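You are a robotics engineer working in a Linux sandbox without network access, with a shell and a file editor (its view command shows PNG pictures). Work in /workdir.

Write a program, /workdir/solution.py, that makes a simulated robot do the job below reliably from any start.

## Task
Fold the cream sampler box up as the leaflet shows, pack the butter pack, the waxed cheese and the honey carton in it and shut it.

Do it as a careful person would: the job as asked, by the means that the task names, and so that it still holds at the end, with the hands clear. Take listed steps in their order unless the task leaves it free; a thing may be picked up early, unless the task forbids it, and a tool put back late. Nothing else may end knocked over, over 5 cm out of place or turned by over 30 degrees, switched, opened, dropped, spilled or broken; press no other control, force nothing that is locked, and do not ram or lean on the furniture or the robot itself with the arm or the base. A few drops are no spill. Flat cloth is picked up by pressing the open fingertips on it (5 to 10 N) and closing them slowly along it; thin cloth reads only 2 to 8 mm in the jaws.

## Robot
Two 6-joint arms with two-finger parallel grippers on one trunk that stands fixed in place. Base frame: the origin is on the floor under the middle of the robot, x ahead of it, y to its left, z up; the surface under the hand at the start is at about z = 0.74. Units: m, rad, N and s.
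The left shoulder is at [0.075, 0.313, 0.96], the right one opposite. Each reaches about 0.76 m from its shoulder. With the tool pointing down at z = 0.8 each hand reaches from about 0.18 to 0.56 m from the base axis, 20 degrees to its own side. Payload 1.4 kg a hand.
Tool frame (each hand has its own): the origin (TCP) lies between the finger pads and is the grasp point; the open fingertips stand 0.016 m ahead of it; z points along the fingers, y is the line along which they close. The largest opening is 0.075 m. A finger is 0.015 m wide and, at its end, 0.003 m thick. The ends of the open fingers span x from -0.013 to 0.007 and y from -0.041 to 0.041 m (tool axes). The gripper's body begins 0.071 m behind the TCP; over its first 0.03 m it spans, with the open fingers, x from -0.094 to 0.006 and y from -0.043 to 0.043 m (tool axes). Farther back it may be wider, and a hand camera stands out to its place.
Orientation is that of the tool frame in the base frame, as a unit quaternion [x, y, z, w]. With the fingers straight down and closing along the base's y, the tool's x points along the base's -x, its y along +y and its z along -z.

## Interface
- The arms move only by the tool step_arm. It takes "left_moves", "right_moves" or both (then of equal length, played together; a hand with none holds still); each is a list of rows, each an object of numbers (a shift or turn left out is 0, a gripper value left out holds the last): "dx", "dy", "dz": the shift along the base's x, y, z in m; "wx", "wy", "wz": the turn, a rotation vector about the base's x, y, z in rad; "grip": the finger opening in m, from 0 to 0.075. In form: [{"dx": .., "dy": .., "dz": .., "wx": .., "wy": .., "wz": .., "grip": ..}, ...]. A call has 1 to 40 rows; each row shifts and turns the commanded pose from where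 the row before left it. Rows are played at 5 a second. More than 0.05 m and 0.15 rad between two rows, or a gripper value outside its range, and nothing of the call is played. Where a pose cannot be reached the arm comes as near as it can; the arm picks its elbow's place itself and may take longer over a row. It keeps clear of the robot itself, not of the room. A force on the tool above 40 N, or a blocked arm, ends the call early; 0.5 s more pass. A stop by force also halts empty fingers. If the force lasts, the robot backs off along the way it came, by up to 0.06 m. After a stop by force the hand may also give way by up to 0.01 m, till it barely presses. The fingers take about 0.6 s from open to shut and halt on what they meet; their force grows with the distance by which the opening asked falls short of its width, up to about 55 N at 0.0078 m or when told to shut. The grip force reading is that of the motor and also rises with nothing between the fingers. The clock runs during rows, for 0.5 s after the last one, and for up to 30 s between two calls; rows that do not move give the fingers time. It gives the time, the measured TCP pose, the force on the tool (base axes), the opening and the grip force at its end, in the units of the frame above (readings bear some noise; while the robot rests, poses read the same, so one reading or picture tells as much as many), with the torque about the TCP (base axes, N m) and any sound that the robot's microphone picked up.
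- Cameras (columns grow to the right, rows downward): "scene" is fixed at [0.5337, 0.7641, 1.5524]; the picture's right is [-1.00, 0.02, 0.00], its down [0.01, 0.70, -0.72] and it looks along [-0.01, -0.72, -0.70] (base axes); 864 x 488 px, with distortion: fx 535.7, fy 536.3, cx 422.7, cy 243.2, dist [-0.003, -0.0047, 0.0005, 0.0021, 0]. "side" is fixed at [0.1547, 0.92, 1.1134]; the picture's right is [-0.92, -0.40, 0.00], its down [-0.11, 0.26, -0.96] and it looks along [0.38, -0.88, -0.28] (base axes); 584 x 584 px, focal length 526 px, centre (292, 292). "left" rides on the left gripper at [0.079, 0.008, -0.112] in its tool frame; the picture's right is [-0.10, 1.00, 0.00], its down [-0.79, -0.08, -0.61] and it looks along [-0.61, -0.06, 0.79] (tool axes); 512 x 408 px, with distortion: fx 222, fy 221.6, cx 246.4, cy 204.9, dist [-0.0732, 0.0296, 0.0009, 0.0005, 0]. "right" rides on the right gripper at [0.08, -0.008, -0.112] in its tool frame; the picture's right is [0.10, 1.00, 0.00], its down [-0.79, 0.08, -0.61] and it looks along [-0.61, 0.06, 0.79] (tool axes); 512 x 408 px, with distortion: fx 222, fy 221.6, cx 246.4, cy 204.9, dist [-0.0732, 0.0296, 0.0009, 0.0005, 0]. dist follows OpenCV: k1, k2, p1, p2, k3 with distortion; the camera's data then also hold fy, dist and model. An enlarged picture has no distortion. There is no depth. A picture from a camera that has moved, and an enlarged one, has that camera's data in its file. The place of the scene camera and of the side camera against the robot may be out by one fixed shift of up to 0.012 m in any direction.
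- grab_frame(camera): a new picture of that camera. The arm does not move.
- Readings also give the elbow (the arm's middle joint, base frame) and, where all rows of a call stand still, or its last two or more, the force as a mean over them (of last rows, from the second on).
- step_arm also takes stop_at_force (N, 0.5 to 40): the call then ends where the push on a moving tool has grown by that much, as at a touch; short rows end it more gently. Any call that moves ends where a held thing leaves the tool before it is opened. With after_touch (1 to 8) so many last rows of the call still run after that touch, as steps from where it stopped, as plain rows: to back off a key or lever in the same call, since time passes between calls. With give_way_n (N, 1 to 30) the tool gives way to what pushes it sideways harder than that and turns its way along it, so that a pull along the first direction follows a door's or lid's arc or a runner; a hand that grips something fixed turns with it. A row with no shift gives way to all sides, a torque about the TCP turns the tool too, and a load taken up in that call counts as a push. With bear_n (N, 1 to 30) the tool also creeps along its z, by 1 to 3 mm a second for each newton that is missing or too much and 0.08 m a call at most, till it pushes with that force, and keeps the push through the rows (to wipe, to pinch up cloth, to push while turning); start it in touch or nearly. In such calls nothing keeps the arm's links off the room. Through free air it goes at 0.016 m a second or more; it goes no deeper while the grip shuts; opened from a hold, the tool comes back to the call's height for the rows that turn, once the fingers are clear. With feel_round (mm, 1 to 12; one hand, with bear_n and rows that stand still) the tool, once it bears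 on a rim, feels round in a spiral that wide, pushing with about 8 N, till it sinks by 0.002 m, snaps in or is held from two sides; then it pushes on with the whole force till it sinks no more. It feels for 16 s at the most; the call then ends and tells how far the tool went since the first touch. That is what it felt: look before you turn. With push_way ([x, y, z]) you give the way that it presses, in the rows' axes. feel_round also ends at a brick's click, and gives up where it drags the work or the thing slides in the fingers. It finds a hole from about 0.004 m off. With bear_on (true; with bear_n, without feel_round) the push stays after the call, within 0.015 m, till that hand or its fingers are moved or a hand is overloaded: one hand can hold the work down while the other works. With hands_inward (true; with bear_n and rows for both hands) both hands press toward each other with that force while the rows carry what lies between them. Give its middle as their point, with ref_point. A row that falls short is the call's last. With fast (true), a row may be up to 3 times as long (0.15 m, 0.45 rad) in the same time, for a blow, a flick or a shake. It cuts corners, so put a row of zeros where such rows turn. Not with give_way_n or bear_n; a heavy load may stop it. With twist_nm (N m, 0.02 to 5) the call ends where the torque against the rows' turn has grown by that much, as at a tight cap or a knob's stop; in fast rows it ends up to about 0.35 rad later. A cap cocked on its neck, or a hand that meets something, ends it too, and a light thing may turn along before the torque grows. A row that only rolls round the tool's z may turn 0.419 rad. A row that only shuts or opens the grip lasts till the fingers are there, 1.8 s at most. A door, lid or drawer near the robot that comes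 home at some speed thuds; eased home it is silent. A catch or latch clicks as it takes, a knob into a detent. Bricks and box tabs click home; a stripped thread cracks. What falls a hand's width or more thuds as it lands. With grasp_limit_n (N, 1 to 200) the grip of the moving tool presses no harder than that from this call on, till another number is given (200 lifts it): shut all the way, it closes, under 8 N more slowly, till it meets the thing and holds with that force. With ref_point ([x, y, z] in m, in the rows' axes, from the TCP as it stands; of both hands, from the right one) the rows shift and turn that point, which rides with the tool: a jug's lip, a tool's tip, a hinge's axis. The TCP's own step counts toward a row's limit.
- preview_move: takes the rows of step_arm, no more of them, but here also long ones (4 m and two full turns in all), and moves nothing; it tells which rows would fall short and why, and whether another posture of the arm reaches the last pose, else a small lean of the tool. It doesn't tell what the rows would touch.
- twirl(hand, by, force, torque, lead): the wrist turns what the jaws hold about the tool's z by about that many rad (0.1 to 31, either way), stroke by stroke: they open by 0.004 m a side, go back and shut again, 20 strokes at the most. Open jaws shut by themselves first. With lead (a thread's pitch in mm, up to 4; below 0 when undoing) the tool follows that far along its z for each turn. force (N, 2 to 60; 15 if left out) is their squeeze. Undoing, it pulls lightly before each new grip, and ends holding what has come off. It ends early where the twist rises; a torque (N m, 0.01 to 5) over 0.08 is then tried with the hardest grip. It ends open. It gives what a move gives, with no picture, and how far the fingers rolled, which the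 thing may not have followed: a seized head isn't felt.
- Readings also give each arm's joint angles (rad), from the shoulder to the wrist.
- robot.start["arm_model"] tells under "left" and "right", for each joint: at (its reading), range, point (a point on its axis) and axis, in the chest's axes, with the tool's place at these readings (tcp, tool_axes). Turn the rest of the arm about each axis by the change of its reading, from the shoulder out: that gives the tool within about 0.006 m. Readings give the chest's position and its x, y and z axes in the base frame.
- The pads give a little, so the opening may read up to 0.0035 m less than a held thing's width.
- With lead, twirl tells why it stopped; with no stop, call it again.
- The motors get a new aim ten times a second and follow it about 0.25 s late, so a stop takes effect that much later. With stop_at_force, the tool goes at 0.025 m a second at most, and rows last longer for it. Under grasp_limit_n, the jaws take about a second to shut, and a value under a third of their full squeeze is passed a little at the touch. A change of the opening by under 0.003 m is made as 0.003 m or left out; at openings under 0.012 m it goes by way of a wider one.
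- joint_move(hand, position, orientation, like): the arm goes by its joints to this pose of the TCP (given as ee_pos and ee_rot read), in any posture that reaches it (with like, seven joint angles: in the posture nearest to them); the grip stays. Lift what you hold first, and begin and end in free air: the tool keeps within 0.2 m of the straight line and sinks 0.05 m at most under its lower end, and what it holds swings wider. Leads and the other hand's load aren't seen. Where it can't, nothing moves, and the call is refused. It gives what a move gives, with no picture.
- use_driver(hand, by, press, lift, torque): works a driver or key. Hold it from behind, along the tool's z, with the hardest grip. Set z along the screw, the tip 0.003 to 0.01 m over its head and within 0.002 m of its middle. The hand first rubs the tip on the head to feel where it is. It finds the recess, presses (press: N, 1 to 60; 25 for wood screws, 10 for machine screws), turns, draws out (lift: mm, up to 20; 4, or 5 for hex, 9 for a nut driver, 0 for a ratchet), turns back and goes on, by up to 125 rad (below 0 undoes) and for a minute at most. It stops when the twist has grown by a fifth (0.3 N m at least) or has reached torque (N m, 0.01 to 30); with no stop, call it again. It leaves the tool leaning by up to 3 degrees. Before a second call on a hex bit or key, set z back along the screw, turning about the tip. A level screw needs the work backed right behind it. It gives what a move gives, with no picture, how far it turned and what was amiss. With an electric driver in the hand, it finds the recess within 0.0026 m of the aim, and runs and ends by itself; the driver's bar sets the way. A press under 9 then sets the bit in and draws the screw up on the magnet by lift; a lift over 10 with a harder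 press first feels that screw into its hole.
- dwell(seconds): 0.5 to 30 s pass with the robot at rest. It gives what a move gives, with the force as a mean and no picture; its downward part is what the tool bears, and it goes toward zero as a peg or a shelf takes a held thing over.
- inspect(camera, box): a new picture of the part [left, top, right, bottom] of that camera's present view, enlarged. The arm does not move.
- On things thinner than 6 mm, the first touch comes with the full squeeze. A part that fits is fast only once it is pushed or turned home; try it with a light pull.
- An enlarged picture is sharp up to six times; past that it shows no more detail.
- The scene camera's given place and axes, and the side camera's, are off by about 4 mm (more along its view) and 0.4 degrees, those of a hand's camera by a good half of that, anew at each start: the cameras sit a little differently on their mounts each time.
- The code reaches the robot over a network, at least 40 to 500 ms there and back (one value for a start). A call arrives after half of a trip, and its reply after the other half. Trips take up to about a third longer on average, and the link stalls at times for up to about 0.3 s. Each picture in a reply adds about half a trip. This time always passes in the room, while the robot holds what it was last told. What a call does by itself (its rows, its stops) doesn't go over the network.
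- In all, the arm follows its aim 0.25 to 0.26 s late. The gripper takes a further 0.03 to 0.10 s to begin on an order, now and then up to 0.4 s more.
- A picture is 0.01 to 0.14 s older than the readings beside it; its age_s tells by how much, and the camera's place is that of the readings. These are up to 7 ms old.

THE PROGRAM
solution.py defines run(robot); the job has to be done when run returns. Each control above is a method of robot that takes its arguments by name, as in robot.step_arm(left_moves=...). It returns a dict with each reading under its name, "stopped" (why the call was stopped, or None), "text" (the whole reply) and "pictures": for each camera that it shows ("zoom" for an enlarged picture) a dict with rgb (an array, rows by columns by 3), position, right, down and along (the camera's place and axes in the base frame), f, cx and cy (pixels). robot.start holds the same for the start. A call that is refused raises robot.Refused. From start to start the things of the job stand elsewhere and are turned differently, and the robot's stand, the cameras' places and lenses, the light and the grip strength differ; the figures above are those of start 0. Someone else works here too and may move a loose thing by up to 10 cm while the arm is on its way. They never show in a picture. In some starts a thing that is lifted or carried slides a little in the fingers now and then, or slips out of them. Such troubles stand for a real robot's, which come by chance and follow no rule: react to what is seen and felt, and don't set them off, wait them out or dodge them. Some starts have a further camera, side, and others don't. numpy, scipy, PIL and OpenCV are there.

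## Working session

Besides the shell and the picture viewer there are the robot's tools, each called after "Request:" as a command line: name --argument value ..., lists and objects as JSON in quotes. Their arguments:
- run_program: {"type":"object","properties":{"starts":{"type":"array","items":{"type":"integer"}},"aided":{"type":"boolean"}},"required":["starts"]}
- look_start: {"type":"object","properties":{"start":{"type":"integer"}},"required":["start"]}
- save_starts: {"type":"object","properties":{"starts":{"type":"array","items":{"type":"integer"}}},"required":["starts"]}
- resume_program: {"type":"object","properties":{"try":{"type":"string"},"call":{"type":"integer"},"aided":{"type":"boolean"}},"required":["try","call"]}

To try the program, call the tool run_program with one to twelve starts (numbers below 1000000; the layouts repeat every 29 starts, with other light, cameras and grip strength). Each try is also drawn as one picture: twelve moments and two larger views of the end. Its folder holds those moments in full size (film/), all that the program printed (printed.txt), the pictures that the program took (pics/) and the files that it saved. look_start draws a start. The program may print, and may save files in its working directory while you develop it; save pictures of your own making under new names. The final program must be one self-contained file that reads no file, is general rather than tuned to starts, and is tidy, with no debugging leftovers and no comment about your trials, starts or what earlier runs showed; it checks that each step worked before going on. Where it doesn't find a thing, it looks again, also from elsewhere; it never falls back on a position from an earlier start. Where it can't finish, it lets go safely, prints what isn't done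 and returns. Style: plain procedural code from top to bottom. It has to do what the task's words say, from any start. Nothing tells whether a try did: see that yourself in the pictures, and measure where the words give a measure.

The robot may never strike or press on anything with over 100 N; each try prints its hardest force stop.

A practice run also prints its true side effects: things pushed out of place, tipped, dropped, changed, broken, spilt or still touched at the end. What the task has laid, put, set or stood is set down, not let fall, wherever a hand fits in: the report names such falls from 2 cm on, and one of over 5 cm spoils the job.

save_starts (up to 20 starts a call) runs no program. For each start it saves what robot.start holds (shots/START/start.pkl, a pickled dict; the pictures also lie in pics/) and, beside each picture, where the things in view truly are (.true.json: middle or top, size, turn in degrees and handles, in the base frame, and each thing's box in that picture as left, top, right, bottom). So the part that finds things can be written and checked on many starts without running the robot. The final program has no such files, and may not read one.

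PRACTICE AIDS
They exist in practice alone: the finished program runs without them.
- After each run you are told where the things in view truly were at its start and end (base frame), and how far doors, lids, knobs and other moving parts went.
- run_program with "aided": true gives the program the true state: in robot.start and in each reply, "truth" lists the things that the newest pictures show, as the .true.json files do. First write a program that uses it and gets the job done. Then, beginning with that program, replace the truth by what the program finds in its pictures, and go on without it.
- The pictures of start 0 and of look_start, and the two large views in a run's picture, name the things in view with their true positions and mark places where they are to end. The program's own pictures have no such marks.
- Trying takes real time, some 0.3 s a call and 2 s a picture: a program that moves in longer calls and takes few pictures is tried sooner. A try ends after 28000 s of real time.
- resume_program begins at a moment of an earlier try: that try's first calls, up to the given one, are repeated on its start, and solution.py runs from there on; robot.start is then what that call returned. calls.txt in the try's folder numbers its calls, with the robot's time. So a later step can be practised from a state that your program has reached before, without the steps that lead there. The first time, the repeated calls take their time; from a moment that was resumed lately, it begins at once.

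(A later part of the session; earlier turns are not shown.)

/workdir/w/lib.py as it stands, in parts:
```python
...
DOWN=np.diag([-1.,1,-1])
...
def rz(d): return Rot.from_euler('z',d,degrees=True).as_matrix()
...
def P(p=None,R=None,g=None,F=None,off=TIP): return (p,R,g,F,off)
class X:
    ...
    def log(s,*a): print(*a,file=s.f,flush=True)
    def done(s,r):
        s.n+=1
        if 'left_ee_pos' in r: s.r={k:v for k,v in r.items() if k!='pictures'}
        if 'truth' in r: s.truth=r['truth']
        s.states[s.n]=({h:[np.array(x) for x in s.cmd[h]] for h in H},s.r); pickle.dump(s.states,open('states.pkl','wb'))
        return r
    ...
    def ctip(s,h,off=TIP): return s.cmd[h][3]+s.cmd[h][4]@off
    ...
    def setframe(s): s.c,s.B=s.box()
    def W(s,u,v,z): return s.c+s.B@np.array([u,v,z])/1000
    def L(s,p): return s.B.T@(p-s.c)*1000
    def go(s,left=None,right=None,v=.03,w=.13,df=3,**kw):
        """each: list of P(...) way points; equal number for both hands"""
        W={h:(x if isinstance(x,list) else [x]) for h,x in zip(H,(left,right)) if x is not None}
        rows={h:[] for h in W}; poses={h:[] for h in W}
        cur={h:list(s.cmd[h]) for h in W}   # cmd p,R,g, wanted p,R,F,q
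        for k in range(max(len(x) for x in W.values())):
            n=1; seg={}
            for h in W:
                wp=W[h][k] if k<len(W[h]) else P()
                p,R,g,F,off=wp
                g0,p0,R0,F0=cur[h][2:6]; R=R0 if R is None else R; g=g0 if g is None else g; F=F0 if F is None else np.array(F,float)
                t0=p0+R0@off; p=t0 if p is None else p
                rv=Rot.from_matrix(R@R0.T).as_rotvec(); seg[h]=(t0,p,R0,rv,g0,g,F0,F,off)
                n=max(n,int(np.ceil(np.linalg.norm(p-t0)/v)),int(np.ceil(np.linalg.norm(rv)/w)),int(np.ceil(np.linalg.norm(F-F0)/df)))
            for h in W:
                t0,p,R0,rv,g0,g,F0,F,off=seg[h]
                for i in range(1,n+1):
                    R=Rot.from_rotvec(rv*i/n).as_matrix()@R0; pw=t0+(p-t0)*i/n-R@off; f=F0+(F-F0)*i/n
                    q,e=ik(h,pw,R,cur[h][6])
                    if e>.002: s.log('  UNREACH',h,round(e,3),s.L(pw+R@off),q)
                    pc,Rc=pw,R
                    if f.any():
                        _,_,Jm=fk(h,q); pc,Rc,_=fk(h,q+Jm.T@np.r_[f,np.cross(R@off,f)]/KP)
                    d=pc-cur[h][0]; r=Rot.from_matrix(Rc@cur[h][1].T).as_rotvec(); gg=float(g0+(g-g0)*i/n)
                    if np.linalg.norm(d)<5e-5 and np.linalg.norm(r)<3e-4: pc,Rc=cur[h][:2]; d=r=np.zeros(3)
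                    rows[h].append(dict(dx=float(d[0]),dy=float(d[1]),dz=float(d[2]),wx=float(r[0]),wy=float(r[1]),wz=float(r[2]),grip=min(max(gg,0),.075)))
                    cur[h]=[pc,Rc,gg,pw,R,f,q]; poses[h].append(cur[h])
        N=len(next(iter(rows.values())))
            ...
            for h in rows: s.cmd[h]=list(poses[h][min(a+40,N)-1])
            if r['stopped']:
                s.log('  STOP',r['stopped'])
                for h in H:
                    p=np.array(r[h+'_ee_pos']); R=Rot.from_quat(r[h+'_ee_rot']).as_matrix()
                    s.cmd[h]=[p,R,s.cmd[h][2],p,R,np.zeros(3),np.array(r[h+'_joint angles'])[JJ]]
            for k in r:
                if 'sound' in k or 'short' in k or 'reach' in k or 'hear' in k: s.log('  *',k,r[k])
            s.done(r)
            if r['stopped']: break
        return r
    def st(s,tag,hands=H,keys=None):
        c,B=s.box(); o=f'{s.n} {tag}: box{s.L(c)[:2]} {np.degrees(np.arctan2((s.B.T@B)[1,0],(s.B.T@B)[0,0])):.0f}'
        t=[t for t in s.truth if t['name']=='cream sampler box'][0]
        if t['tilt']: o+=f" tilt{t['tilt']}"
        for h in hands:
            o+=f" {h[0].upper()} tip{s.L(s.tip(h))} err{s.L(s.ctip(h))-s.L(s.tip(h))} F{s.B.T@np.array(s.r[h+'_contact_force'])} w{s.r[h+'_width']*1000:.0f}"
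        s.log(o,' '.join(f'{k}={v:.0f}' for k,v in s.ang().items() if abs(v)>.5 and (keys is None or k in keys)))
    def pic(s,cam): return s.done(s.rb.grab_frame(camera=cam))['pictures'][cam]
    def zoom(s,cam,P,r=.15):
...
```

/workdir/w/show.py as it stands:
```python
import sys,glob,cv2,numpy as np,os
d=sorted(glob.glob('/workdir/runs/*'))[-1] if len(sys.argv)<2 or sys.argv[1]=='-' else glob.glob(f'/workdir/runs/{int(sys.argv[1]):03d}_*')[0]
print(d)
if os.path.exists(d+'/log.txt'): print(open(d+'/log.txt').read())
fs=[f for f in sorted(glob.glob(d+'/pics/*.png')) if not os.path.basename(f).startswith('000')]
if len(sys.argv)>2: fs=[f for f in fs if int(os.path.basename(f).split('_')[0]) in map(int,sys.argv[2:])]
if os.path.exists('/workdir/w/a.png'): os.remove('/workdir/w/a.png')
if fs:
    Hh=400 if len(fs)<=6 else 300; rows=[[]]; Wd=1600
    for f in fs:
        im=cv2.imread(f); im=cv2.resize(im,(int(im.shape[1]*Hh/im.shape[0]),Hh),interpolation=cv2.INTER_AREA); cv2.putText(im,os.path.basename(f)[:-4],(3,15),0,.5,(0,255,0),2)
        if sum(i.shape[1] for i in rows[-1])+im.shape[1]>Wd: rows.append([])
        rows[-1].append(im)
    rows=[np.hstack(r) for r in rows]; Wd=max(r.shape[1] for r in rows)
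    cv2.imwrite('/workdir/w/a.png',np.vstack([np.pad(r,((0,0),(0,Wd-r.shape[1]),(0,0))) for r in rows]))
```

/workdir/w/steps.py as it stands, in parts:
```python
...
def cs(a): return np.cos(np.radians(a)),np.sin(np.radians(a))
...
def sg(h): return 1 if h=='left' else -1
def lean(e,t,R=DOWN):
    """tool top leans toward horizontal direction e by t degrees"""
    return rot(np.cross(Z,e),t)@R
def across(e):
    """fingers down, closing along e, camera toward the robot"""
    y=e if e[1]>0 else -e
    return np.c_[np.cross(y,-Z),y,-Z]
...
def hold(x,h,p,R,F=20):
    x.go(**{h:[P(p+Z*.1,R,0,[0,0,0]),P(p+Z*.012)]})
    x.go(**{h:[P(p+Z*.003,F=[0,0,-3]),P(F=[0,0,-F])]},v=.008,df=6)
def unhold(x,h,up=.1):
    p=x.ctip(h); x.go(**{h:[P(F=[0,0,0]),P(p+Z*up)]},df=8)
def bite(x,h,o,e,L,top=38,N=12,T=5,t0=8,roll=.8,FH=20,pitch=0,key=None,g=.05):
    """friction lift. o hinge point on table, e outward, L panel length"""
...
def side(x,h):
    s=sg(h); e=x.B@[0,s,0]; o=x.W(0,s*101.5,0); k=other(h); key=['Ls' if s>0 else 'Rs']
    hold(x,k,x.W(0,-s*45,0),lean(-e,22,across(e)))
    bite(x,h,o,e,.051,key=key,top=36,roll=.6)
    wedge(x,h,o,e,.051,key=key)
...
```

Request:
run_program --starts '[0]' --aided true

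```text
start 0: the program ran to its end; ended at 103 s after 51 calls; force stops 0; side effects: none; picture: runs/019_start0/film.png
truly, at the start (base frame, m): cream sampler box middle [0.39, 0.058, 0.741], turned -91.0 degrees; butter pack middle [0.53, 0.231, 0.756], turned 123.0 degrees; cream sampler box inside top [0.392, 0.058, 0.743], turned -91.0 degrees; waxed cheese middle [0.478, 0.353, 0.756], turned -108.0 degrees; honey carton middle [0.494, -0.32, 0.756], turned 81.0 degrees; cream sampler box right front ear middle [0.295, -0.067, 0.741], turned to -0.0 degrees (shut 90.0, open 0.0); cream sampler box right side middle [0.387, -0.069, 0.741], turned to 0.0 degrees (shut 90.0, open 0.0); cream sampler box front wall middle [0.298, 0.06, 0.741], turned to -0.0 degrees (shut 90.0, open 0.0); cream sampler box wall top middle [0.269, 0.061, 0.741], turned to -0.0 degrees (shut 90.0, open 0.0); cream sampler box right back ear middle [0.479, -0.07, 0.741], turned to 0.0 degrees (shut 90.0, open 0.0); cream sampler box inner wall middle [0.241, 0.061, 0.741], turned to -0.0 degrees (shut 90.0, open 0.0); cream sampler box back wall middle [0.482, 0.056, 0.741], turned to -0.0 degrees (shut 90.0, open 0.0); cream sampler box right lid wing middle [0.57, -0.061, 0.741], turned to 0.0 degrees (shut 90.0, open 0.0); cream sampler box left front ear middle [0.3, 0.187, 0.741], turned to -0.0 degrees (shut 90.0, open 0.0); cream sampler box left side middle [0.393, 0.185, 0.741], turned to 0.0 degrees (shut 90.0, open 0.0); cream sampler box lid middle [0.569, 0.055, 0.741], turned to -0.0 degrees (shut 90.0, open 0.0)
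truly, at the end (base frame, m): cream sampler box middle [0.398, 0.058, 0.741], turned -87.0 degrees; butter pack middle [0.527, 0.234, 0.756], turned 124.0 degrees; cream sampler box inside top [0.4, 0.058, 0.743], turned -87.0 degrees; waxed cheese middle [0.478, 0.353, 0.756], turned -108.0 degrees; honey carton middle [0.494, -0.32, 0.756], turned 81.0 degrees; cream sampler box right side middle [0.405, -0.051, 0.766], turned to 72.7 degrees (shut 90.0, open 0.0); cream sampler box right back ear middle [0.496, -0.045, 0.766], turned to 1.2 degrees (shut 90.0, open 0.0); cream sampler box right front ear middle [0.313, -0.051, 0.768], turned to 11.4 degrees (shut 90.0, open 0.0); cream sampler box left side middle [0.391, 0.173, 0.763], turned to 58.8 degrees (shut 90.0, open 0.0); cream sampler box right lid wing middle [0.587, -0.046, 0.742], turned to 0.0 degrees (shut 90.0, open 0.0); cream sampler box left front ear middle [0.299, 0.163, 0.766], turned to 8.7 degrees (shut 90.0, open 0.0); cream sampler box front wall middle [0.306, 0.053, 0.742], turned to 0.0 degrees (shut 90.0, open 0.0); cream sampler box left back ear middle [0.455, 0.152, 0.778], turned to 91.9 degrees (shut 90.0, open 0.0); cream sampler box back wall middle [0.49, 0.064, 0.742], turned to 0.1 degrees (shut 90.0, open 0.0); cream sampler box wall top middle [0.277, 0.051, 0.742], turned to 0.0 degrees (shut 90.0, open 0.0); cream sampler box inner wall middle [0.249, 0.049, 0.742], turned to -0.0 degrees (shut 90.0, open 0.0)
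truly, parts that move: cream sampler box right front ear turns from 90 (shut) to 0 (open) degrees: -0 at the start, -0 to 29.5 on the way, 11.4 at the end; cream sampler box right side turns from 90 (shut) to 0 (open) degrees: 0 at the start, 0 to 132.2 on the way, 72.7 at the end; cream sampler box front wall turns from 90 (shut) to 0 (open) degrees: -0 at the start, -1.5 to -0 on the way, 0 at the end; cream sampler box wall top turns from 90 (shut) to 0 (open) degrees: -0 at the start, -0.3 to 1 on the way, 0 at the end; cream sampler box right back ear turns from 90 (shut) to 0 (open) degrees: 0 at the start, 0 to 12.5 on the way, 1.2 at the end; cream sampler box inner wall turns from 90 (shut) to 0 (open) degrees: -0 at the start, -0 to -0 on the way, -0 at the end; cream sampler box back wall turns from 90 (shut) to 0 (open) degrees: -0 at the start, -0 to 0.5 on the way, 0.1 at the end; cream sampler box right lid wing turns from 90 (shut) to 0 (open) degrees: 0 at the start, 0 to 0 on the way, 0 at the end
```

```bash
cd /workdir; python3 w/show.py
```

```text
/workdir/runs/019_start0
  seat -8.65702370305641 1.2402640633976114
  seat -11.645414001906204 1.5416804903282122
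7 bitten: box[0. 0.] -0 R tip[  -0.9 -103.5   29.9] err[ 1.1 -3.3 -4.2] F[ -2.9 -13.2   5.6] w51 Rs=42
8 rest: box[0. 0.] -0 Rs=17
10 under: box[0. 0.] -0 R tip[  -1.3 -110.9   30. ] err[ 1.3 -1.8 -4.5] F[-1.7 -0.5 -0.5] w70 Rs=18
  tipz 6.9549030477567
11 over: box[-0.  1.] -0 R tip[ -1.  -52.4  46. ] err[1.  9.3 4.5] F[-1.3 -3.8  2.4] w70 Rs=132
12 rest: box[-0.  1.] -0 Rs=73
14 ear 50: box[-0.  1.] -0 R tip[-100.6  -79.    21. ] err[7.4 7.4 3.4] F[-4.6 -4.   0.9] w0 Rfe=30 Rs=94
15 ear 100: box[-0.  1.] -0 R tip[-98.9 -96.7  24.7] err[43.4 31.2  1.7] F[-10.8  -7.2   4. ] w0 Rfe=29 Rs=94
16 ear 160: box[11.   1.2] 5 R tip[ -72.5 -114.4   29.7] err[ 47.1  21.6 -12.1] F[-6.4 -1.2  6.6] w0 Rfe=20 Rs=88
17 ear rest: box[11.   1.2] 5 Rfe=12 Rs=73
19 ear 50: box[11.   1.2] 5 R tip[ 99.  -84.3  20.1] err[-5.8 12.7  4.3] F[ 8.3 -3.2 -1. ] w0 Rbe=12 Rs=98
20 ear 100: box[9.  2.2] 4 R tip[ 76.  -87.9  23.6] err[-20.5  22.4   2.8] F[9.5 0.2 2.7] w0 Rbe=1 Rs=99 Rfe=12
21 ear 160: box[9.  2.2] 4 R tip[  22.  -105.6   13.1] err[ 3.5 12.8  4.5] F[2.7 1.6 0.3] w0 Rs=95 Rbe=1 Rfe=12
22 ear rest: box[9.  2.2] 4 Rs=73 Rbe=1 Rfe=11
  seat -9.293640613586824 0.1968024040450711
  seat -12.786687476474874 0.49219560770474846
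31 bitten: box[-0.1 -1. ] 0 L tip[-2.9 96.1 29.2] err[ 1.9  9.6 -4.6] F[-5.5 10.3  7.5] w51 Ls=51
32 rest: box[-0.1 -1. ] 0 Ls=21
34 under: box[-0.1 -1. ] 0 L tip[  1.  107.3  29.2] err[-1.   5.4 -3.7] F[ 0.1 -0.8 -0.1] w70 Ls=22
  tipz 6.058003636083442
35 over: box[-0.1 -1. ] 0 L tip[ 2.5 58.7 43.4] err[ -2.5 -15.6   7.1] F[0.  6.2 4.6] w70 Ls=130
36 rest: box[-0.1 -1. ] 0 Ls=71
38 ear 50: box[-0.1 -1. ] 0 L tip[-103.9   83.1   19.1] err[ 10.6 -11.5   5.3] F[ 0.7  4.9 -2.1] w0 Lfe=26 Rs=73 Rfe=11 Ls=95 Rbe=1
39 ear 100: box[-0.1 -1. ] 0 L tip[-73.   93.6  21.9] err[ 17.4 -28.    4.5] F[-4.1  6.8  1.1] w0 Lfe=26 Rs=73 Ls=97 Rfe=11 Rbe=1 fw=-2 wt=1
40 ear 160: box[-0.1 -1. ] 0 L tip[-28.4 101.9  20.5] err[ 3.  -9.  -2.9] F[-0.9 -0.3  1.3] w0 Ls=97 Rs=73 Lfe=9 Rfe=11 Rbe=1
41 ear rest: box[-1.1 -1.9] 1 Rs=73 Lfe=9 Rfe=11 Ls=71 Rbe=1
43 ear 50: box[-1.1 -1.9] 0 L tip[92.  71.4 21.7] err[1.2 0.1 2.7] F[-3.4  1.3  0. ] w0 Lbe=57 Rs=73 Ls=73 Rfe=11 Rbe=1
44 ear 100: box[-1.1 -1.9] 0 L tip[52.8 65.7 23.5] err[ 2.7 -0.2  2.9] F[ 3.6 -0.8 -0.5] w0 Lbe=123 Rs=73 Ls=67 Rfe=11 Rbe=1 Lfe=9
45 ear 160: box[-1.1 -1.9] 0 L tip[22.5 92.3 15.8] err[2.9 0.5 1.8] F[ 0.8 -2.3 -0.1] w0 Lbe=172 Ls=59 Rs=73 Rfe=11 Rbe=1 Lfe=9
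46 ear rest: box[-1.1 -1.9] 0 Rs=73 Lbe=93 Rfe=11 Rbe=1 Ls=59 Lfe=9
49 end: box[-1.1 -1.9] 0 Rs=73 Rbe=1 Rfe=11 Ls=59 Lfe=9 Lbe=92
```

View /workdir/w/a.png

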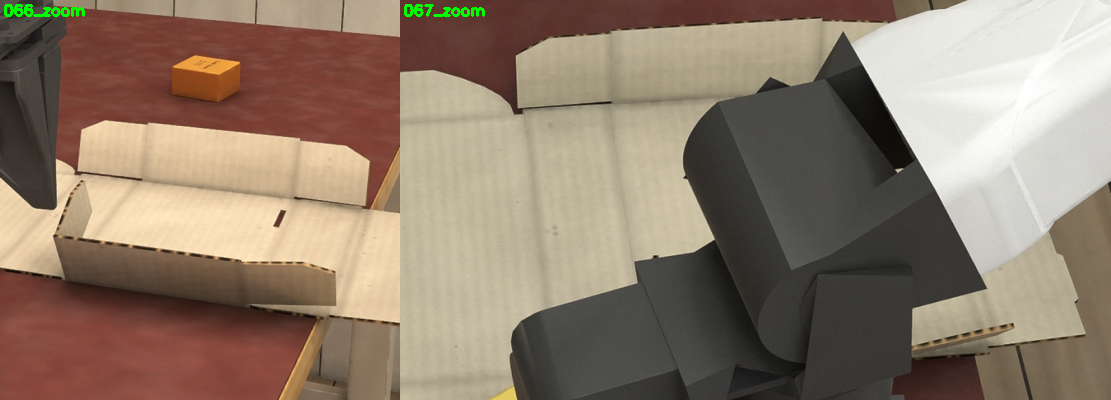

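```bash
cd /workdir
cat >> w/steps.py <<'E'
def ear(x,h,f,top=150,sa=80,s0=.027,r=.028):
    s=sg(h); e=x.B@[0,s,0]; U=x.B@[f,0,0]; c,sn=cs(sa); d=e*c+Z*sn; n=Z*c-e*sn
    o=x.W(f*63,s*101.5,1.5)+d*s0
    def at(a): c,s=cs(a); return o+r*(U*c+n*s)
    def R(a): c,s=cs(a); X=-(U*c+n*s); return np.c_[X,np.cross(-d,X),-d]
    a0=0 if f>0 else 28
    p=at(0)+e*.004
    q=x.ctip(h); x.go(**{h:[P(p+d*.07,R(a0),.035,[0,0,0])]},w=.14); x.go(**{h:[P(p),P(g=0),P(),P()]},v=.02)
    x.st('pinched',[h])
    for A in ([15,30,45,60],list(np.linspace(70,top,8))+[top]*4):
        x.go(**{h:[P(at(a),R(max(a,a0))) for a in A]})
        x.st('ear %d'%A[-1],[h])
    x.go(**{h:[P(at(a),R(a)) for a in np.linspace(top,85,6)]+[P(g=.025),P(),P(at(85)+Z*.06)]})
    x.st('ear rest',[])
    return R
E
cat > solution.py <<'E'
import sys; sys.path.insert(0,'/workdir/w')
from steps import *
def run(robot):
    x=X(robot,(19,12)); x.setframe(); W=x.W; B=x.B
    x.go(left=P(F=[0,0,-12]))
    for f in (1,-1): ear(x,'right',f)
    x.go(right=P(W(0,-170,120),DOWN)); unhold(x,'left'); x.go(left=P(W(0,170,100)))
    x.setframe()
    side(x,'left')
    for f in (1,-1): ear(x,'left',f)
    x.go(left=P(W(0,330,150),DOWN)); unhold(x,'right'); x.go(right=P(W(0,-200,150)))
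    x.st('end',[])
    x.zoom('side',W(0,0,20),.15)
E
```

```text
(no output)
```

Request:
resume_program --try "019_start0" --call 12 --aided true

```text
start 0: the program ran to its end; ended at 128 s after 39 calls; force stops 0; side effects: none; picture: runs/020_start0/film.png
truly, at the start (base frame, m): cream sampler box middle [0.39, 0.058, 0.741], turned -91.0 degrees; butter pack middle [0.53, 0.231, 0.756], turned 123.0 degrees; cream sampler box inside top [0.392, 0.058, 0.743], turned -91.0 degrees; waxed cheese middle [0.478, 0.353, 0.756], turned -108.0 degrees; honey carton middle [0.494, -0.32, 0.756], turned 81.0 degrees; cream sampler box right front ear middle [0.295, -0.067, 0.741], turned to -0.0 degrees (shut 90.0, open 0.0); cream sampler box right side middle [0.387, -0.069, 0.741], turned to 0.0 degrees (shut 90.0, open 0.0); cream sampler box front wall middle [0.298, 0.06, 0.741], turned to -0.0 degrees (shut 90.0, open 0.0); cream sampler box wall top middle [0.269, 0.061, 0.741], turned to -0.0 degrees (shut 90.0, open 0.0); cream sampler box right back ear middle [0.479, -0.07, 0.741], turned to 0.0 degrees (shut 90.0, open 0.0); cream sampler box inner wall middle [0.241, 0.061, 0.741], turned to -0.0 degrees (shut 90.0, open 0.0); cream sampler box back wall middle [0.482, 0.056, 0.741], turned to -0.0 degrees (shut 90.0, open 0.0); cream sampler box right lid wing middle [0.57, -0.061, 0.741], turned to 0.0 degrees (shut 90.0, open 0.0); cream sampler box left front ear middle [0.3, 0.187, 0.741], turned to -0.0 degrees (shut 90.0, open 0.0); cream sampler box left side middle [0.393, 0.185, 0.741], turned to 0.0 degrees (shut 90.0, open 0.0); cream sampler box lid middle [0.569, 0.055, 0.741], turned to -0.0 degrees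 (shut 90.0, open 0.0)
truly, at the end (base frame, m): cream sampler box middle [0.393, 0.059, 0.741], turned -93.0 degrees; butter pack middle [0.53, 0.231, 0.756], turned 123.0 degrees; cream sampler box inside top [0.395, 0.059, 0.743], turned -93.0 degrees; waxed cheese middle [0.478, 0.353, 0.756], turned -108.0 degrees; honey carton middle [0.494, -0.32, 0.756], turned 81.0 degrees; cream sampler box right side middle [0.387, -0.05, 0.766], turned to 73.3 degrees (shut 90.0, open 0.0); cream sampler box right back ear middle [0.465, -0.03, 0.773], turned to 62.0 degrees (shut 90.0, open 0.0); cream sampler box right front ear middle [0.32, -0.019, 0.774], turned to 79.1 degrees (shut 90.0, open 0.0); cream sampler box left side middle [0.399, 0.167, 0.766], turned to 74.9 degrees (shut 90.0, open 0.0); cream sampler box right lid wing middle [0.568, -0.067, 0.742], turned to 0.1 degrees (shut 90.0, open 0.0); cream sampler box left front ear middle [0.331, 0.142, 0.774], turned to 83.5 degrees (shut 90.0, open 0.0); cream sampler box back wall middle [0.485, 0.054, 0.742], turned to 0.0 degrees (shut 90.0, open 0.0); cream sampler box front wall middle [0.301, 0.064, 0.742], turned to 0.0 degrees (shut 90.0, open 0.0); cream sampler box left back ear middle [0.469, 0.136, 0.773], turned to 72.0 degrees (shut 90.0, open 0.0); cream sampler box wall top middle [0.272, 0.065, 0.742], turned to -0.0 degrees (shut 90.0, open 0.0); cream sampler box inner wall middle [0.244, 0.067, 0.742], turned to -0.0 degrees (shut 90.0, open 0.0)
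truly, parts that move: cream sampler box right front ear turns from 90 (shut) to 0 (open) degrees: -0 at the start, -0 to 148.5 on the way, 79.1 at the end; cream sampler box right side turns from 90 (shut) to 0 (open) degrees: 0 at the start, 0 to 132.2 on the way, 73.3 at the end; cream sampler box front wall turns from 90 (shut) to 0 (open) degrees: -0 at the start, -0 to -0 on the way, 0 at the end; cream sampler box wall top turns from 90 (shut) to 0 (open) degrees: -0 at the start, -0 to -0 on the way, -0 at the end; cream sampler box right back ear turns from 90 (shut) to 0 (open) degrees: 0 at the start, 0 to 148.8 on the way, 62 at the end; cream sampler box inner wall turns from 90 (shut) to 0 (open) degrees: -0 at the start, -0 to -0 on the way, -0 at the end; cream sampler box back wall turns from 90 (shut) to 0 (open) degrees: -0 at the start, -0 to 0.2 on the way, 0 at the end; cream sampler box right lid wing turns from 90 (shut) to 0 (open) degrees: 0 at the start, 0 to 0.1 on the way, 0.1 at the end
```

```bash
cd /workdir; python3 w/show.py
```

```text
/workdir/runs/020_start0
15 pinched: box[ 0. -1.] -0 R tip[  91.8 -104.5   28.3] err[-0.8 -5.7 -0.2] F[ 0.8  0.6 -1. ] w2 Rs=78
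16 ear 60: box[ 0. -1.] -0 R tip[ 77.5 -77.4  34.3] err[-0.5 -4.9 -2. ] F[-1.4 -1.3  2. ] w2 Rbe=59 Rs=79
17 ear 150: box[ 2. -2.] 1 R tip[ 41.3 -89.   32.9] err[-2.5 -3.4 -2.4] F[-0.7 -0.5 -0.3] w2 Rbe=149 Rs=79
18 ear rest: box[ 2. -2.] 1 Rbe=79 Rs=73
20 pinched: box[ 4.1 -3.9] 2 R tip[-81.2 -96.4  33.5] err[ -9.8 -13.8  -5.4] F[ 0.6  1.5 -1.7] w2 Rfe=29 Rs=77 Rbe=79
21 ear 60: box[ 4.1 -3.9] 2 R tip[-71.8 -82.6  34.7] err[-5.2  0.3 -2.4] F[-0.7 -1.3  0.2] w2 Rfe=61 Rs=79 Rbe=79
22 ear 150: box[ 0.1 -5. ] -0 R tip[-41.1 -92.5  31.6] err[ 2.3  0.1 -1.1] F[-0.3 -0.4 -1.3] w2 Rfe=148 Rs=78 Rbe=79
23 ear rest: box[ 0.1 -5. ] -0 Rfe=79 Rs=73 Rbe=79
  seat -9.691492478100812 0.36917101009936726
  seat -12.99926273392947 0.8548493732177809
32 bitten: box[0. 0.] -0 L tip[-1.7 94.9 29.5] err[ 2.  10.6 -4.6] F[-4.4 10.3  6.3] w51 Ls=51
33 rest: box[0. 0.] -0 Ls=22
35 under: box[0. 0.] -0 L tip[ -0.1 107.1  29.3] err[ 0.1  5.5 -3.8] F[-1.8  1.   0.3] w69 Ls=22
  tipz 6.107958347712605
36 over: box[0. 0.] -0 L tip[ 2.1 54.3 46.2] err[ -2.1 -11.2   4.3] F[-0.1  4.6  3.6] w70 Ls=134
37 rest: box[0. 0.] -0 Ls=74
39 pinched: box[0. 0.] -0 L tip[ 92.2 102.4  32.8] err[-1.2  7.8 -4.7] F[ 0.  -0.3  2.3] w2 Lbe=2 Rs=79 Rbe=64 Rfe=79 Ls=79
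40 ear 60: box[0. 0.] -1 L tip[77.1 77.2 37.2] err[-0.1  5.1 -4.9] F[ 4.8 -1.8 -0.2] w2 Lbe=60 Rs=79 Rbe=64 Rfe=79 Ls=79
  UNREACH left 0.012 [40.4 90.2 30.9] [ 0.4  0.6  1.9  0.6  1.4 -2.1]
  UNREACH left 0.034 [38.8 92.4 30.5] [ 0.4  0.6  1.9  0.6  1.4 -2.1]
  UNREACH left 0.034 [38.8 92.4 30.5] [ 0.4  0.6  1.9  0.6  1.4 -2.1]
  UNREACH left 0.034 [38.8 92.4 30.5] [ 0.4  0.6  1.9  0.6  1.4 -2.1]
  UNREACH left 0.034 [38.8 92.4 30.5] [ 0.4  0.6  1.9  0.6  1.4 -2.1]
  UNREACH left 0.034 [38.8 92.4 30.5] [ 0.4  0.6  1.9  0.6  1.4 -2.1]
  * left hand out of reach, approached as far as the arm can row 15 (row 15: joint 6 at its end (1 is at the shoulder); short by 0.002 m and 0.052 rad)
41 ear 150: box[5.9 3.1] -4 L tip[53.2 86.7 38.1] err[-14.4   5.7  -7.5] F[-1.  -1.7  1.4] w2 Lbe=139 Rs=79 Ls=80 Rbe=62 Rfe=79 Lfe=-1
  UNREACH left 0.034 [38.8 92.4 30.5] [ 0.4  0.6  1.9  0.6  1.4 -2.1]
  UNREACH left 0.009 [40.6 89.9 31. ] [ 0.4  0.6  1.9  0.6  1.4 -2.1]
42 ear rest: box[5.9 3.1] -4 Rs=80 Lbe=72 Rbe=62 Rfe=79 Ls=73 Lfe=-1
  UNREACH left 0.024 [-91.  122.3  97. ] [ 0.5 -0.   2.4  0.7  1.4 -2.1]
  UNREACH left 0.022 [-91.  119.3  79.8] [ 0.5  0.   2.4  0.6  1.4 -2.1]
  UNREACH left 0.019 [-91.  116.3  62.6] [ 0.5  0.1  2.5  0.5  1.4 -2.1]
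  UNREACH left 0.017 [-91.  113.2  45.3] [ 0.5  0.1  2.5  0.5  1.4 -2.1]
  UNREACH left 0.015 [-91.  110.2  28.1] [ 0.5  0.2  2.5  0.4  1.4 -2.1]
  UNREACH left 0.015 [-91.  110.2  28.1] [ 0.5  0.2  2.5  0.4  1.4 -2.1]
  UNREACH left 0.015 [-91.  110.2  28.1] [ 0.5  0.2  2.5  0.4  1.4 -2.1]
  UNREACH left 0.015 [-91.  110.2  28.1] [ 0.5  0.2  2.5  0.4  1.4 -2.1]
44 pinched: box[6.9 4.1] -5 L tip[-84.7  89.4  36.4] err[-6.3 20.8 -8.3] F[-1.7 -3.7  2.8] w2 Lfe=36 Rs=79 Rbe=62 Rfe=79 Ls=79 Lbe=72
  UNREACH left 0.007 [-90.   99.1  29.3] [ 0.6  0.2  2.5  0.4  1.4 -2.1]
45 ear 60: box[7.9 4.1] -5 L tip[-69.6  70.7  36.2] err[-7.4 11.6 -3.9] F[-0.4  1.2  0.2] w2 Lfe=68 Rs=79 Rbe=61 Rfe=79 Ls=82 Lbe=72
46 ear 150: box[2.9 5.1] -2 L tip[-23.1  86.7  32.2] err[-15.7   5.7  -1.7] F[ 1.   0.1 -0.8] w2 Lfe=156 Ls=82 Rs=77 Rfe=79 Rbe=60 Lbe=72
47 ear rest: box[2.9 5.1] -2 Rs=77 Lfe=84 Rfe=79 Rbe=60 Ls=75 Lbe=72
50 end: box[2.9 5.1] -2 Rs=73 Rbe=62 Rfe=79 Ls=75 Lfe=84 Lbe=72
```

View /workdir/w/a.png

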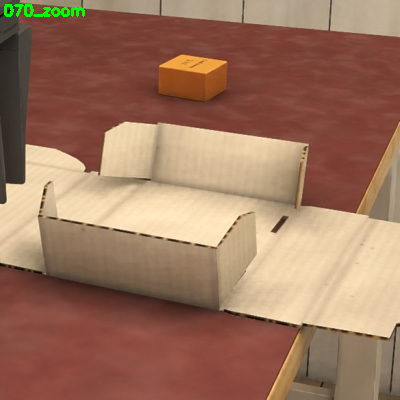

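```bash
cd /workdir
cat >> w/steps.py <<'E'
def thing(x,name): return [t for t in x.truth if t['name'].startswith(name)][0]
def yawR(a): return rz(a)@DOWN
def move_item(x,h,p,a,q,b,up=.008):
    p=np.r_[p[:2],.748]; q=np.r_[q[:2],.749]
    x.go(**{h:[P(p+Z*.1,yawR(a),.075,[0,0,0]),P(p)]})
    x.go(**{h:P(g=0)},grasp_limit_n=6); x.go(**{h:[P(),P()]}); x.st('grip',[h],[]); x.log(x.r[h+'_finger_force'])
    x.go(**{h:[P(p+Z*up),P(q+Z*up,yawR(b)),P(q)]},v=.02)
    x.go(**{h:[P(g=.075),P(),P(),P(q+Z*.1)]},grasp_limit_n=200)
def turn_box(x,h,c1,da):
    s=sg(h); e=x.B@[0,s,0]; R=lean(e,10,across(e)); p=x.W(-10,s*106,26)
    x.go(**{h:[P(p+Z*.08+e*.014,R,.035,[0,0,0]),P(p),P(g=0),P(),P()]})
    w=[P(x.c+(c1-x.c)*t+rz(da*t)@(p-x.c),rz(da*t)@R) for t in np.linspace(0,1,10)]
    x.go(**{h:w+[P(),P(g=.03),P(),P(),P(w[-1][0]+Z*.09+rz(da)@e*.015)]})
    x.setframe(); x.log('box',x.c,np.degrees(np.arctan2(x.B[1,0],x.B[0,0])),x.c*1000-c1*1000)
def front(x):
    h='right'; e=x.B@[-1,0,0]; o=x.W(-66.5,0,0); key=['fw','wt','iw']
    hold(x,'left',x.W(5,15,0),lean(-e,33,across(e)))
    bite(x,h,o,e,.105,key=key,top=26,roll=.7,T=4)
def roll(x):
    h='right'; e=x.B@[-1,0,0]; o=x.W(-66.5,0,0); R0=across(e); L=.105; r=.093
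    x.go(right=[P(o+e*(L+.02)+Z*.03,lean(e,40,R0),0,[0,0,0]),P(o+e*(L+.02)+Z*.006),P(o+e*r+Z*.005)],v=.015)
    x.st('under',[h])
    for A in (range(10,61,10),(70,80,90)):
        w=[]
        for a in A:
            c,s=cs(a); t=Z*c-e*s; w.append(P(o+r*(e*c+Z*s)-t*.004,F=3*t))
        x.go(right=w); x.st('up',[h])
    x.pic('left')
    o2=o+Z*.052
    for A in ((10,20,30),(40,50,60),(70,80,90)):
        w=[]
        for a in A:
            c,s=cs(a); t=-Z*s-e*c; w.append(P(o2+.043*(Z*c-e*s)-t*.003,lean(e,np.interp(a,[20,90],[40,5]),R0),F=6*t-2*Z))
        x.go(right=w+[P()],v=.01); x.st('roll',[h]); x.zoom('side',o2,.12)
E
cat > solution.py <<'E'
import sys; sys.path.insert(0,'/workdir/w')
from steps import *
def run(robot):
    x=X(robot,(20,50)); x.setframe()
    move_item(x,'left',np.array([.53,.231]),-57,np.array([.36,.38]),-90)
    turn_box(x,'left',np.array([.40,-.07,.74]),93)
    front(x)
    roll(x)
E
```

```text
(no output)
```

Request:
resume_program --try "020_start0" --call 50 --aided true

```text
start 0: the program ran to its end; ended at 177 s after 24 calls; force stops 1, the hardest at 44 N; side effects: sampler left side is still touched; picture: runs/021_start0/film.png
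truly, at the start (base frame, m): cream sampler box middle [0.39, 0.058, 0.741], turned -91.0 degrees; butter pack middle [0.53, 0.231, 0.756], turned 123.0 degrees; cream sampler box inside top [0.392, 0.058, 0.743], turned -91.0 degrees; waxed cheese middle [0.478, 0.353, 0.756], turned -108.0 degrees; honey carton middle [0.494, -0.32, 0.756], turned 81.0 degrees; cream sampler box right front ear middle [0.295, -0.067, 0.741], turned to -0.0 degrees (shut 90.0, open 0.0); cream sampler box right side middle [0.387, -0.069, 0.741], turned to 0.0 degrees (shut 90.0, open 0.0); cream sampler box front wall middle [0.298, 0.06, 0.741], turned to -0.0 degrees (shut 90.0, open 0.0); cream sampler box wall top middle [0.269, 0.061, 0.741], turned to -0.0 degrees (shut 90.0, open 0.0); cream sampler box right back ear middle [0.479, -0.07, 0.741], turned to 0.0 degrees (shut 90.0, open 0.0); cream sampler box inner wall middle [0.241, 0.061, 0.741], turned to -0.0 degrees (shut 90.0, open 0.0); cream sampler box back wall middle [0.482, 0.056, 0.741], turned to -0.0 degrees (shut 90.0, open 0.0); cream sampler box right lid wing middle [0.57, -0.061, 0.741], turned to 0.0 degrees (shut 90.0, open 0.0); cream sampler box left front ear middle [0.3, 0.187, 0.741], turned to -0.0 degrees (shut 90.0, open 0.0); cream sampler box left side middle [0.393, 0.185, 0.741], turned to 0.0 degrees (shut 90.0, open 0.0); cream sampler box lid middle [0.569, 0.055, 0.741], turned to -0.0 degrees (shut 90.0, open 0.0)
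truly, at the end (base frame, m): cream sampler box middle [0.315, -0.002, 0.741], turned -129.0 degrees; butter pack middle [0.369, 0.37, 0.756], turned 95.0 degrees; cream sampler box inside top [0.317, -0.003, 0.743], turned -129.0 degrees; waxed cheese middle [0.476, 0.367, 0.756], turned -122.0 degrees; honey carton middle [0.494, -0.32, 0.756], turned 81.0 degrees; cream sampler box left side middle [0.39, 0.091, 0.76], turned to 47.2 degrees (shut 90.0, open 0.0); cream sampler box back wall middle [0.388, -0.06, 0.742], turned to 0.2 degrees (shut 90.0, open 0.0); cream sampler box left back ear middle [0.44, 0.028, 0.776], turned to 57.6 degrees (shut 90.0, open 0.0); cream sampler box right back ear middle [0.322, -0.116, 0.773], turned to 63.3 degrees (shut 90.0, open 0.0); cream sampler box left front ear middle [0.324, 0.116, 0.78], turned to 82.9 degrees (shut 90.0, open 0.0); cream sampler box lid middle [0.455, -0.114, 0.742], turned to -0.1 degrees (shut 90.0, open 0.0); cream sampler box right side middle [0.247, -0.088, 0.766], turned to 72.5 degrees (shut 90.0, open 0.0); cream sampler box right lid wing middle [0.385, -0.207, 0.742], turned to -0.0 degrees (shut 90.0, open 0.0); cream sampler box left lid wing middle [0.53, -0.025, 0.742], turned to 0.1 degrees (shut 90.0, open 0.0); cream sampler box front wall middle [0.243, 0.055, 0.742], turned to 0.8 degrees (shut 90.0, open 0.0); cream sampler box lid flap middle [0.52, -0.166, 0.742], turned to 0.0 degrees (shut 90.0, open 0.0)
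truly, parts that move: cream sampler box right front ear turns from 90 (shut) to 0 (open) degrees: -0 at the start, -0 to 148.5 on the way, 77.5 at the end; cream sampler box right side turns from 90 (shut) to 0 (open) degrees: 0 at the start, 0 to 79.5 on the way, 72.5 at the end; cream sampler box front wall turns from 90 (shut) to 0 (open) degrees: -0 at the start, -0 to 2.5 on the way, 0.8 at the end; cream sampler box wall top turns from 90 (shut) to 0 (open) degrees: -0 at the start, -0 to -0 on the way, -0 at the end; cream sampler box right back ear turns from 90 (shut) to 0 (open) degrees: 0 at the start, 0 to 148.8 on the way, 63.3 at the end; cream sampler box inner wall turns from 90 (shut) to 0 (open) degrees: -0 at the start, -0 to -0 on the way, -0 at the end; cream sampler box back wall turns from 90 (shut) to 0 (open) degrees: -0 at the start, -1.4 to 2 on the way, 0.2 at the end; cream sampler box right lid wing turns from 90 (shut) to 0 (open) degrees: 0 at the start, -0.1 to 0.1 on the way, -0 at the end
```

```bash
cd /workdir; python3 w/show.py
```

```text
/workdir/runs/021_start0
53 grip: box[0. 0.] -0 L tip[130.2 176.4  10.2] err[-2.4  2.5 -2.2] F[-2.8  0.9 -0.8] w46 
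6.5
  UNREACH left 0.004 [-93.3 -77.3  26. ] [0.9 0.5 2.1 0.4 1.7 2.1]
  UNREACH left 0.031 [-93.8 -93.9  26. ] [0.9 0.5 2.  0.5 1.7 2.1]
  UNREACH left 0.058 [ -94.2 -110.6   26. ] [1.  0.6 1.9 0.5 1.7 2.1]
  UNREACH left 0.083 [ -92.9 -127.3   26. ] [1.  0.6 1.9 0.6 1.7 2.1]
  UNREACH left 0.108 [ -91.6 -144.    26. ] [1.  0.7 1.8 0.6 1.7 2.1]
  UNREACH left 0.108 [ -91.6 -144.    26. ] [1.  0.7 1.8 0.6 1.7 2.1]
  UNREACH left 0.108 [ -91.6 -144.    26. ] [1.  0.7 1.8 0.6 1.7 2.1]
  UNREACH left 0.108 [ -91.6 -144.    26. ] [1.  0.7 1.8 0.6 1.7 2.1]
  UNREACH left 0.108 [ -91.6 -144.    26. ] [1.  0.7 1.8 0.6 1.7 2.1]
  UNREACH left 0.109 [ -95.3 -144.2   48.5] [1.  0.6 1.8 0.7 1.7 2.1]
  UNREACH left 0.111 [ -99.1 -144.4   71. ] [1.  0.6 1.8 0.7 1.7 2.1]
  UNREACH left 0.112 [-102.8 -144.6   93.5] [1.  0.5 1.7 0.8 1.7 2.1]
  UNREACH left 0.114 [-106.6 -144.8  116. ] [1.1 0.5 1.7 0.9 1.7 2.1]
  * left hand out of reach, approached as far as the arm can row 14 (row 14: joint 6 at its end (1 is at the shoulder); short by 0.006 m and 0.035 rad)
box [ 0.4 -0.   0.7] 66.99999999999999 [ 4. 45.  0.]
  UNREACH left 0.083 [-92.9  88.7 115. ] [1.  0.4 1.7 0.8 1.7 2.1]
  UNREACH left 0.051 [-86.4  83.8 114. ] [1.  0.4 1.8 0.7 1.7 2.1]
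  UNREACH left 0.018 [-79.9  78.8 113. ] [0.9 0.4 1.8 0.7 1.6 2.1]
  STOP stopped in row 5 (left hand): the force on the tool passed its limit at 44 N (the readings are from after the stop); the commanded pose is now the measured one
  seat -16.268854717438316 0.35928488466241415
  seat -91.3606841074702 19.140988854873253
63 bitten: box[-13.2  90. ] -106 R tip[ 43.1 -34.9  71.3] err[-88.   12.2 -10.6] F[-3.7  2.3 -0.7] w50 fw=1
64 rest: box[-13.2  90. ] -106 fw=1
65 under: box[-13.2  90. ] -106 R tip[-160.5    1.9    6.7] err[ 1.  -1.9 -1.7] F[-0.9  1.7  0.7] w0 Ls=47 Lbe=58 Rbe=63 Lfe=83 Rs=72 fw=1
66 up: box[-13.2  90. ] -106 R tip[-105.7   -3.5   89.7] err[-10.8   3.5 -11.2] F[-0.1 -0.8 -1.2] w0 Ls=47 Lbe=58 Rbe=63 Lfe=83 Rs=72 fw=1
67 up: box[-13.6  90.9] -106 R tip[-60.6  -2.1 102.9] err[-9.9  2.1 -9.9] F[-1.5  1.2  1. ] w0 Ls=47 Lbe=58 Lfe=83 Rbe=63 Rs=72 fw=1
69 roll: box[-13.6  90.9] -106 R tip[-41.1   0.3  89.1] err[-6.5 -0.3  1.6] F[-2.1  2.5 -0.1] w0 Ls=47 Lbe=58 Lfe=83 Rbe=63 Rs=72 fw=1
71 roll: box[-13.6  90.9] -106 R tip[-33.6   2.8  62.6] err[ 2.9 -2.8 13.5] F[-0.7  0.4  0. ] w0 Ls=47 Lbe=58 Rbe=63 Lfe=83 Rs=72 fw=1 Rfe=78
73 roll: box[-13.6  90.9] -106 R tip[-39.3   3.4  35.1] err[15.8 -3.4 19.9] F[-1.5  1.1  0.3] w0 Ls=47 Lbe=58 Rbe=63 Lfe=83 Rs=72 fw=1
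```

View /workdir/w/a.png

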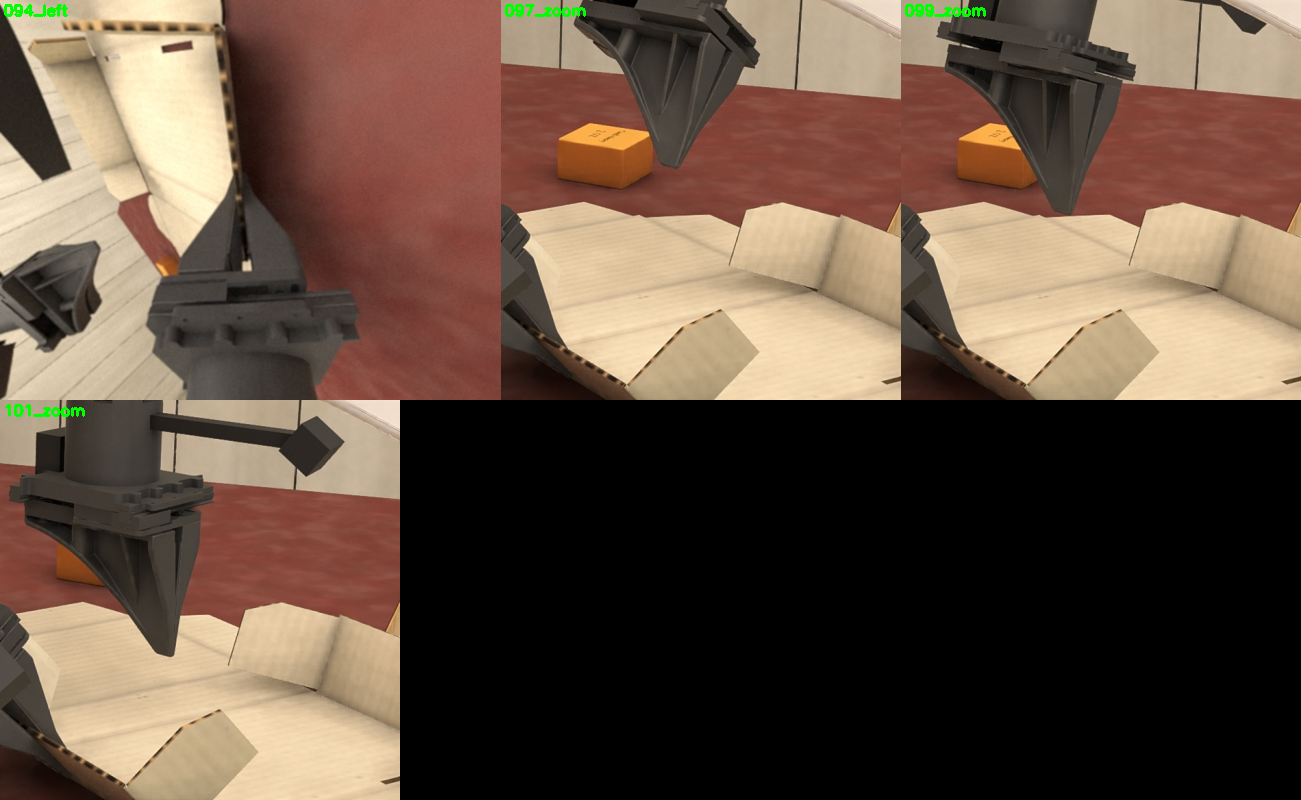

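```bash
cd /workdir
python3 - <<'E'
s=open('w/lib.py').read()
s=s.replace("            s.done(r)\n            if r['stopped']: break","            s.done(r)\n            if r['stopped'] or any('reach' in k and 'row %d '%len(rows[h][a:a+40]) not in k+' '+str(r[k]) for k in r): raise RuntimeError('stopped')")
s=s.replace("if e>.002: s.log('  UNREACH',h,round(e,3),s.L(pw+R@off),q)","if e>.002 and not warned: warned=True; s.log('  UNREACH',h,round(e,3),s.L(pw+R@off),q)").replace("        rows={h:[] for h in W}; poses","        warned=False; rows={h:[] for h in W}; poses")
open('w/lib.py','w').write(s)
s=open('w/steps.py').read()
s=s.replace("R=lean(e,10,across(e)); p=x.W(-10,s*106,26)","R=lean(e,5,across(e)); p=x.W(-35,s*103.5,26)").replace("p+Z*.08+e*.014,R,.035,[0,0,0]),P(p),","p+Z*.08+e*.008,R,.04,[0,0,0]),P(p+e*.008),P(p,g=.02),").replace("rz(da)@e*.015","rz(da)@e*.008")
open('w/steps.py','w').write(s)
E
cat > solution.py <<'E'
import sys; sys.path.insert(0,'/workdir/w')
from steps import *
def run(robot):
    x=X(robot,(20,50)); x.setframe()
    move_item(x,'left',np.array([.53,.231]),-57,np.array([.35,.40]),-90)
    turn_box(x,'right',np.array([.39,-.07,.74]),93)
    x.go(right=P(x.W(-150,0,130),DOWN))
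    front(x)
    roll(x)
E
```

```text
(no output)
```

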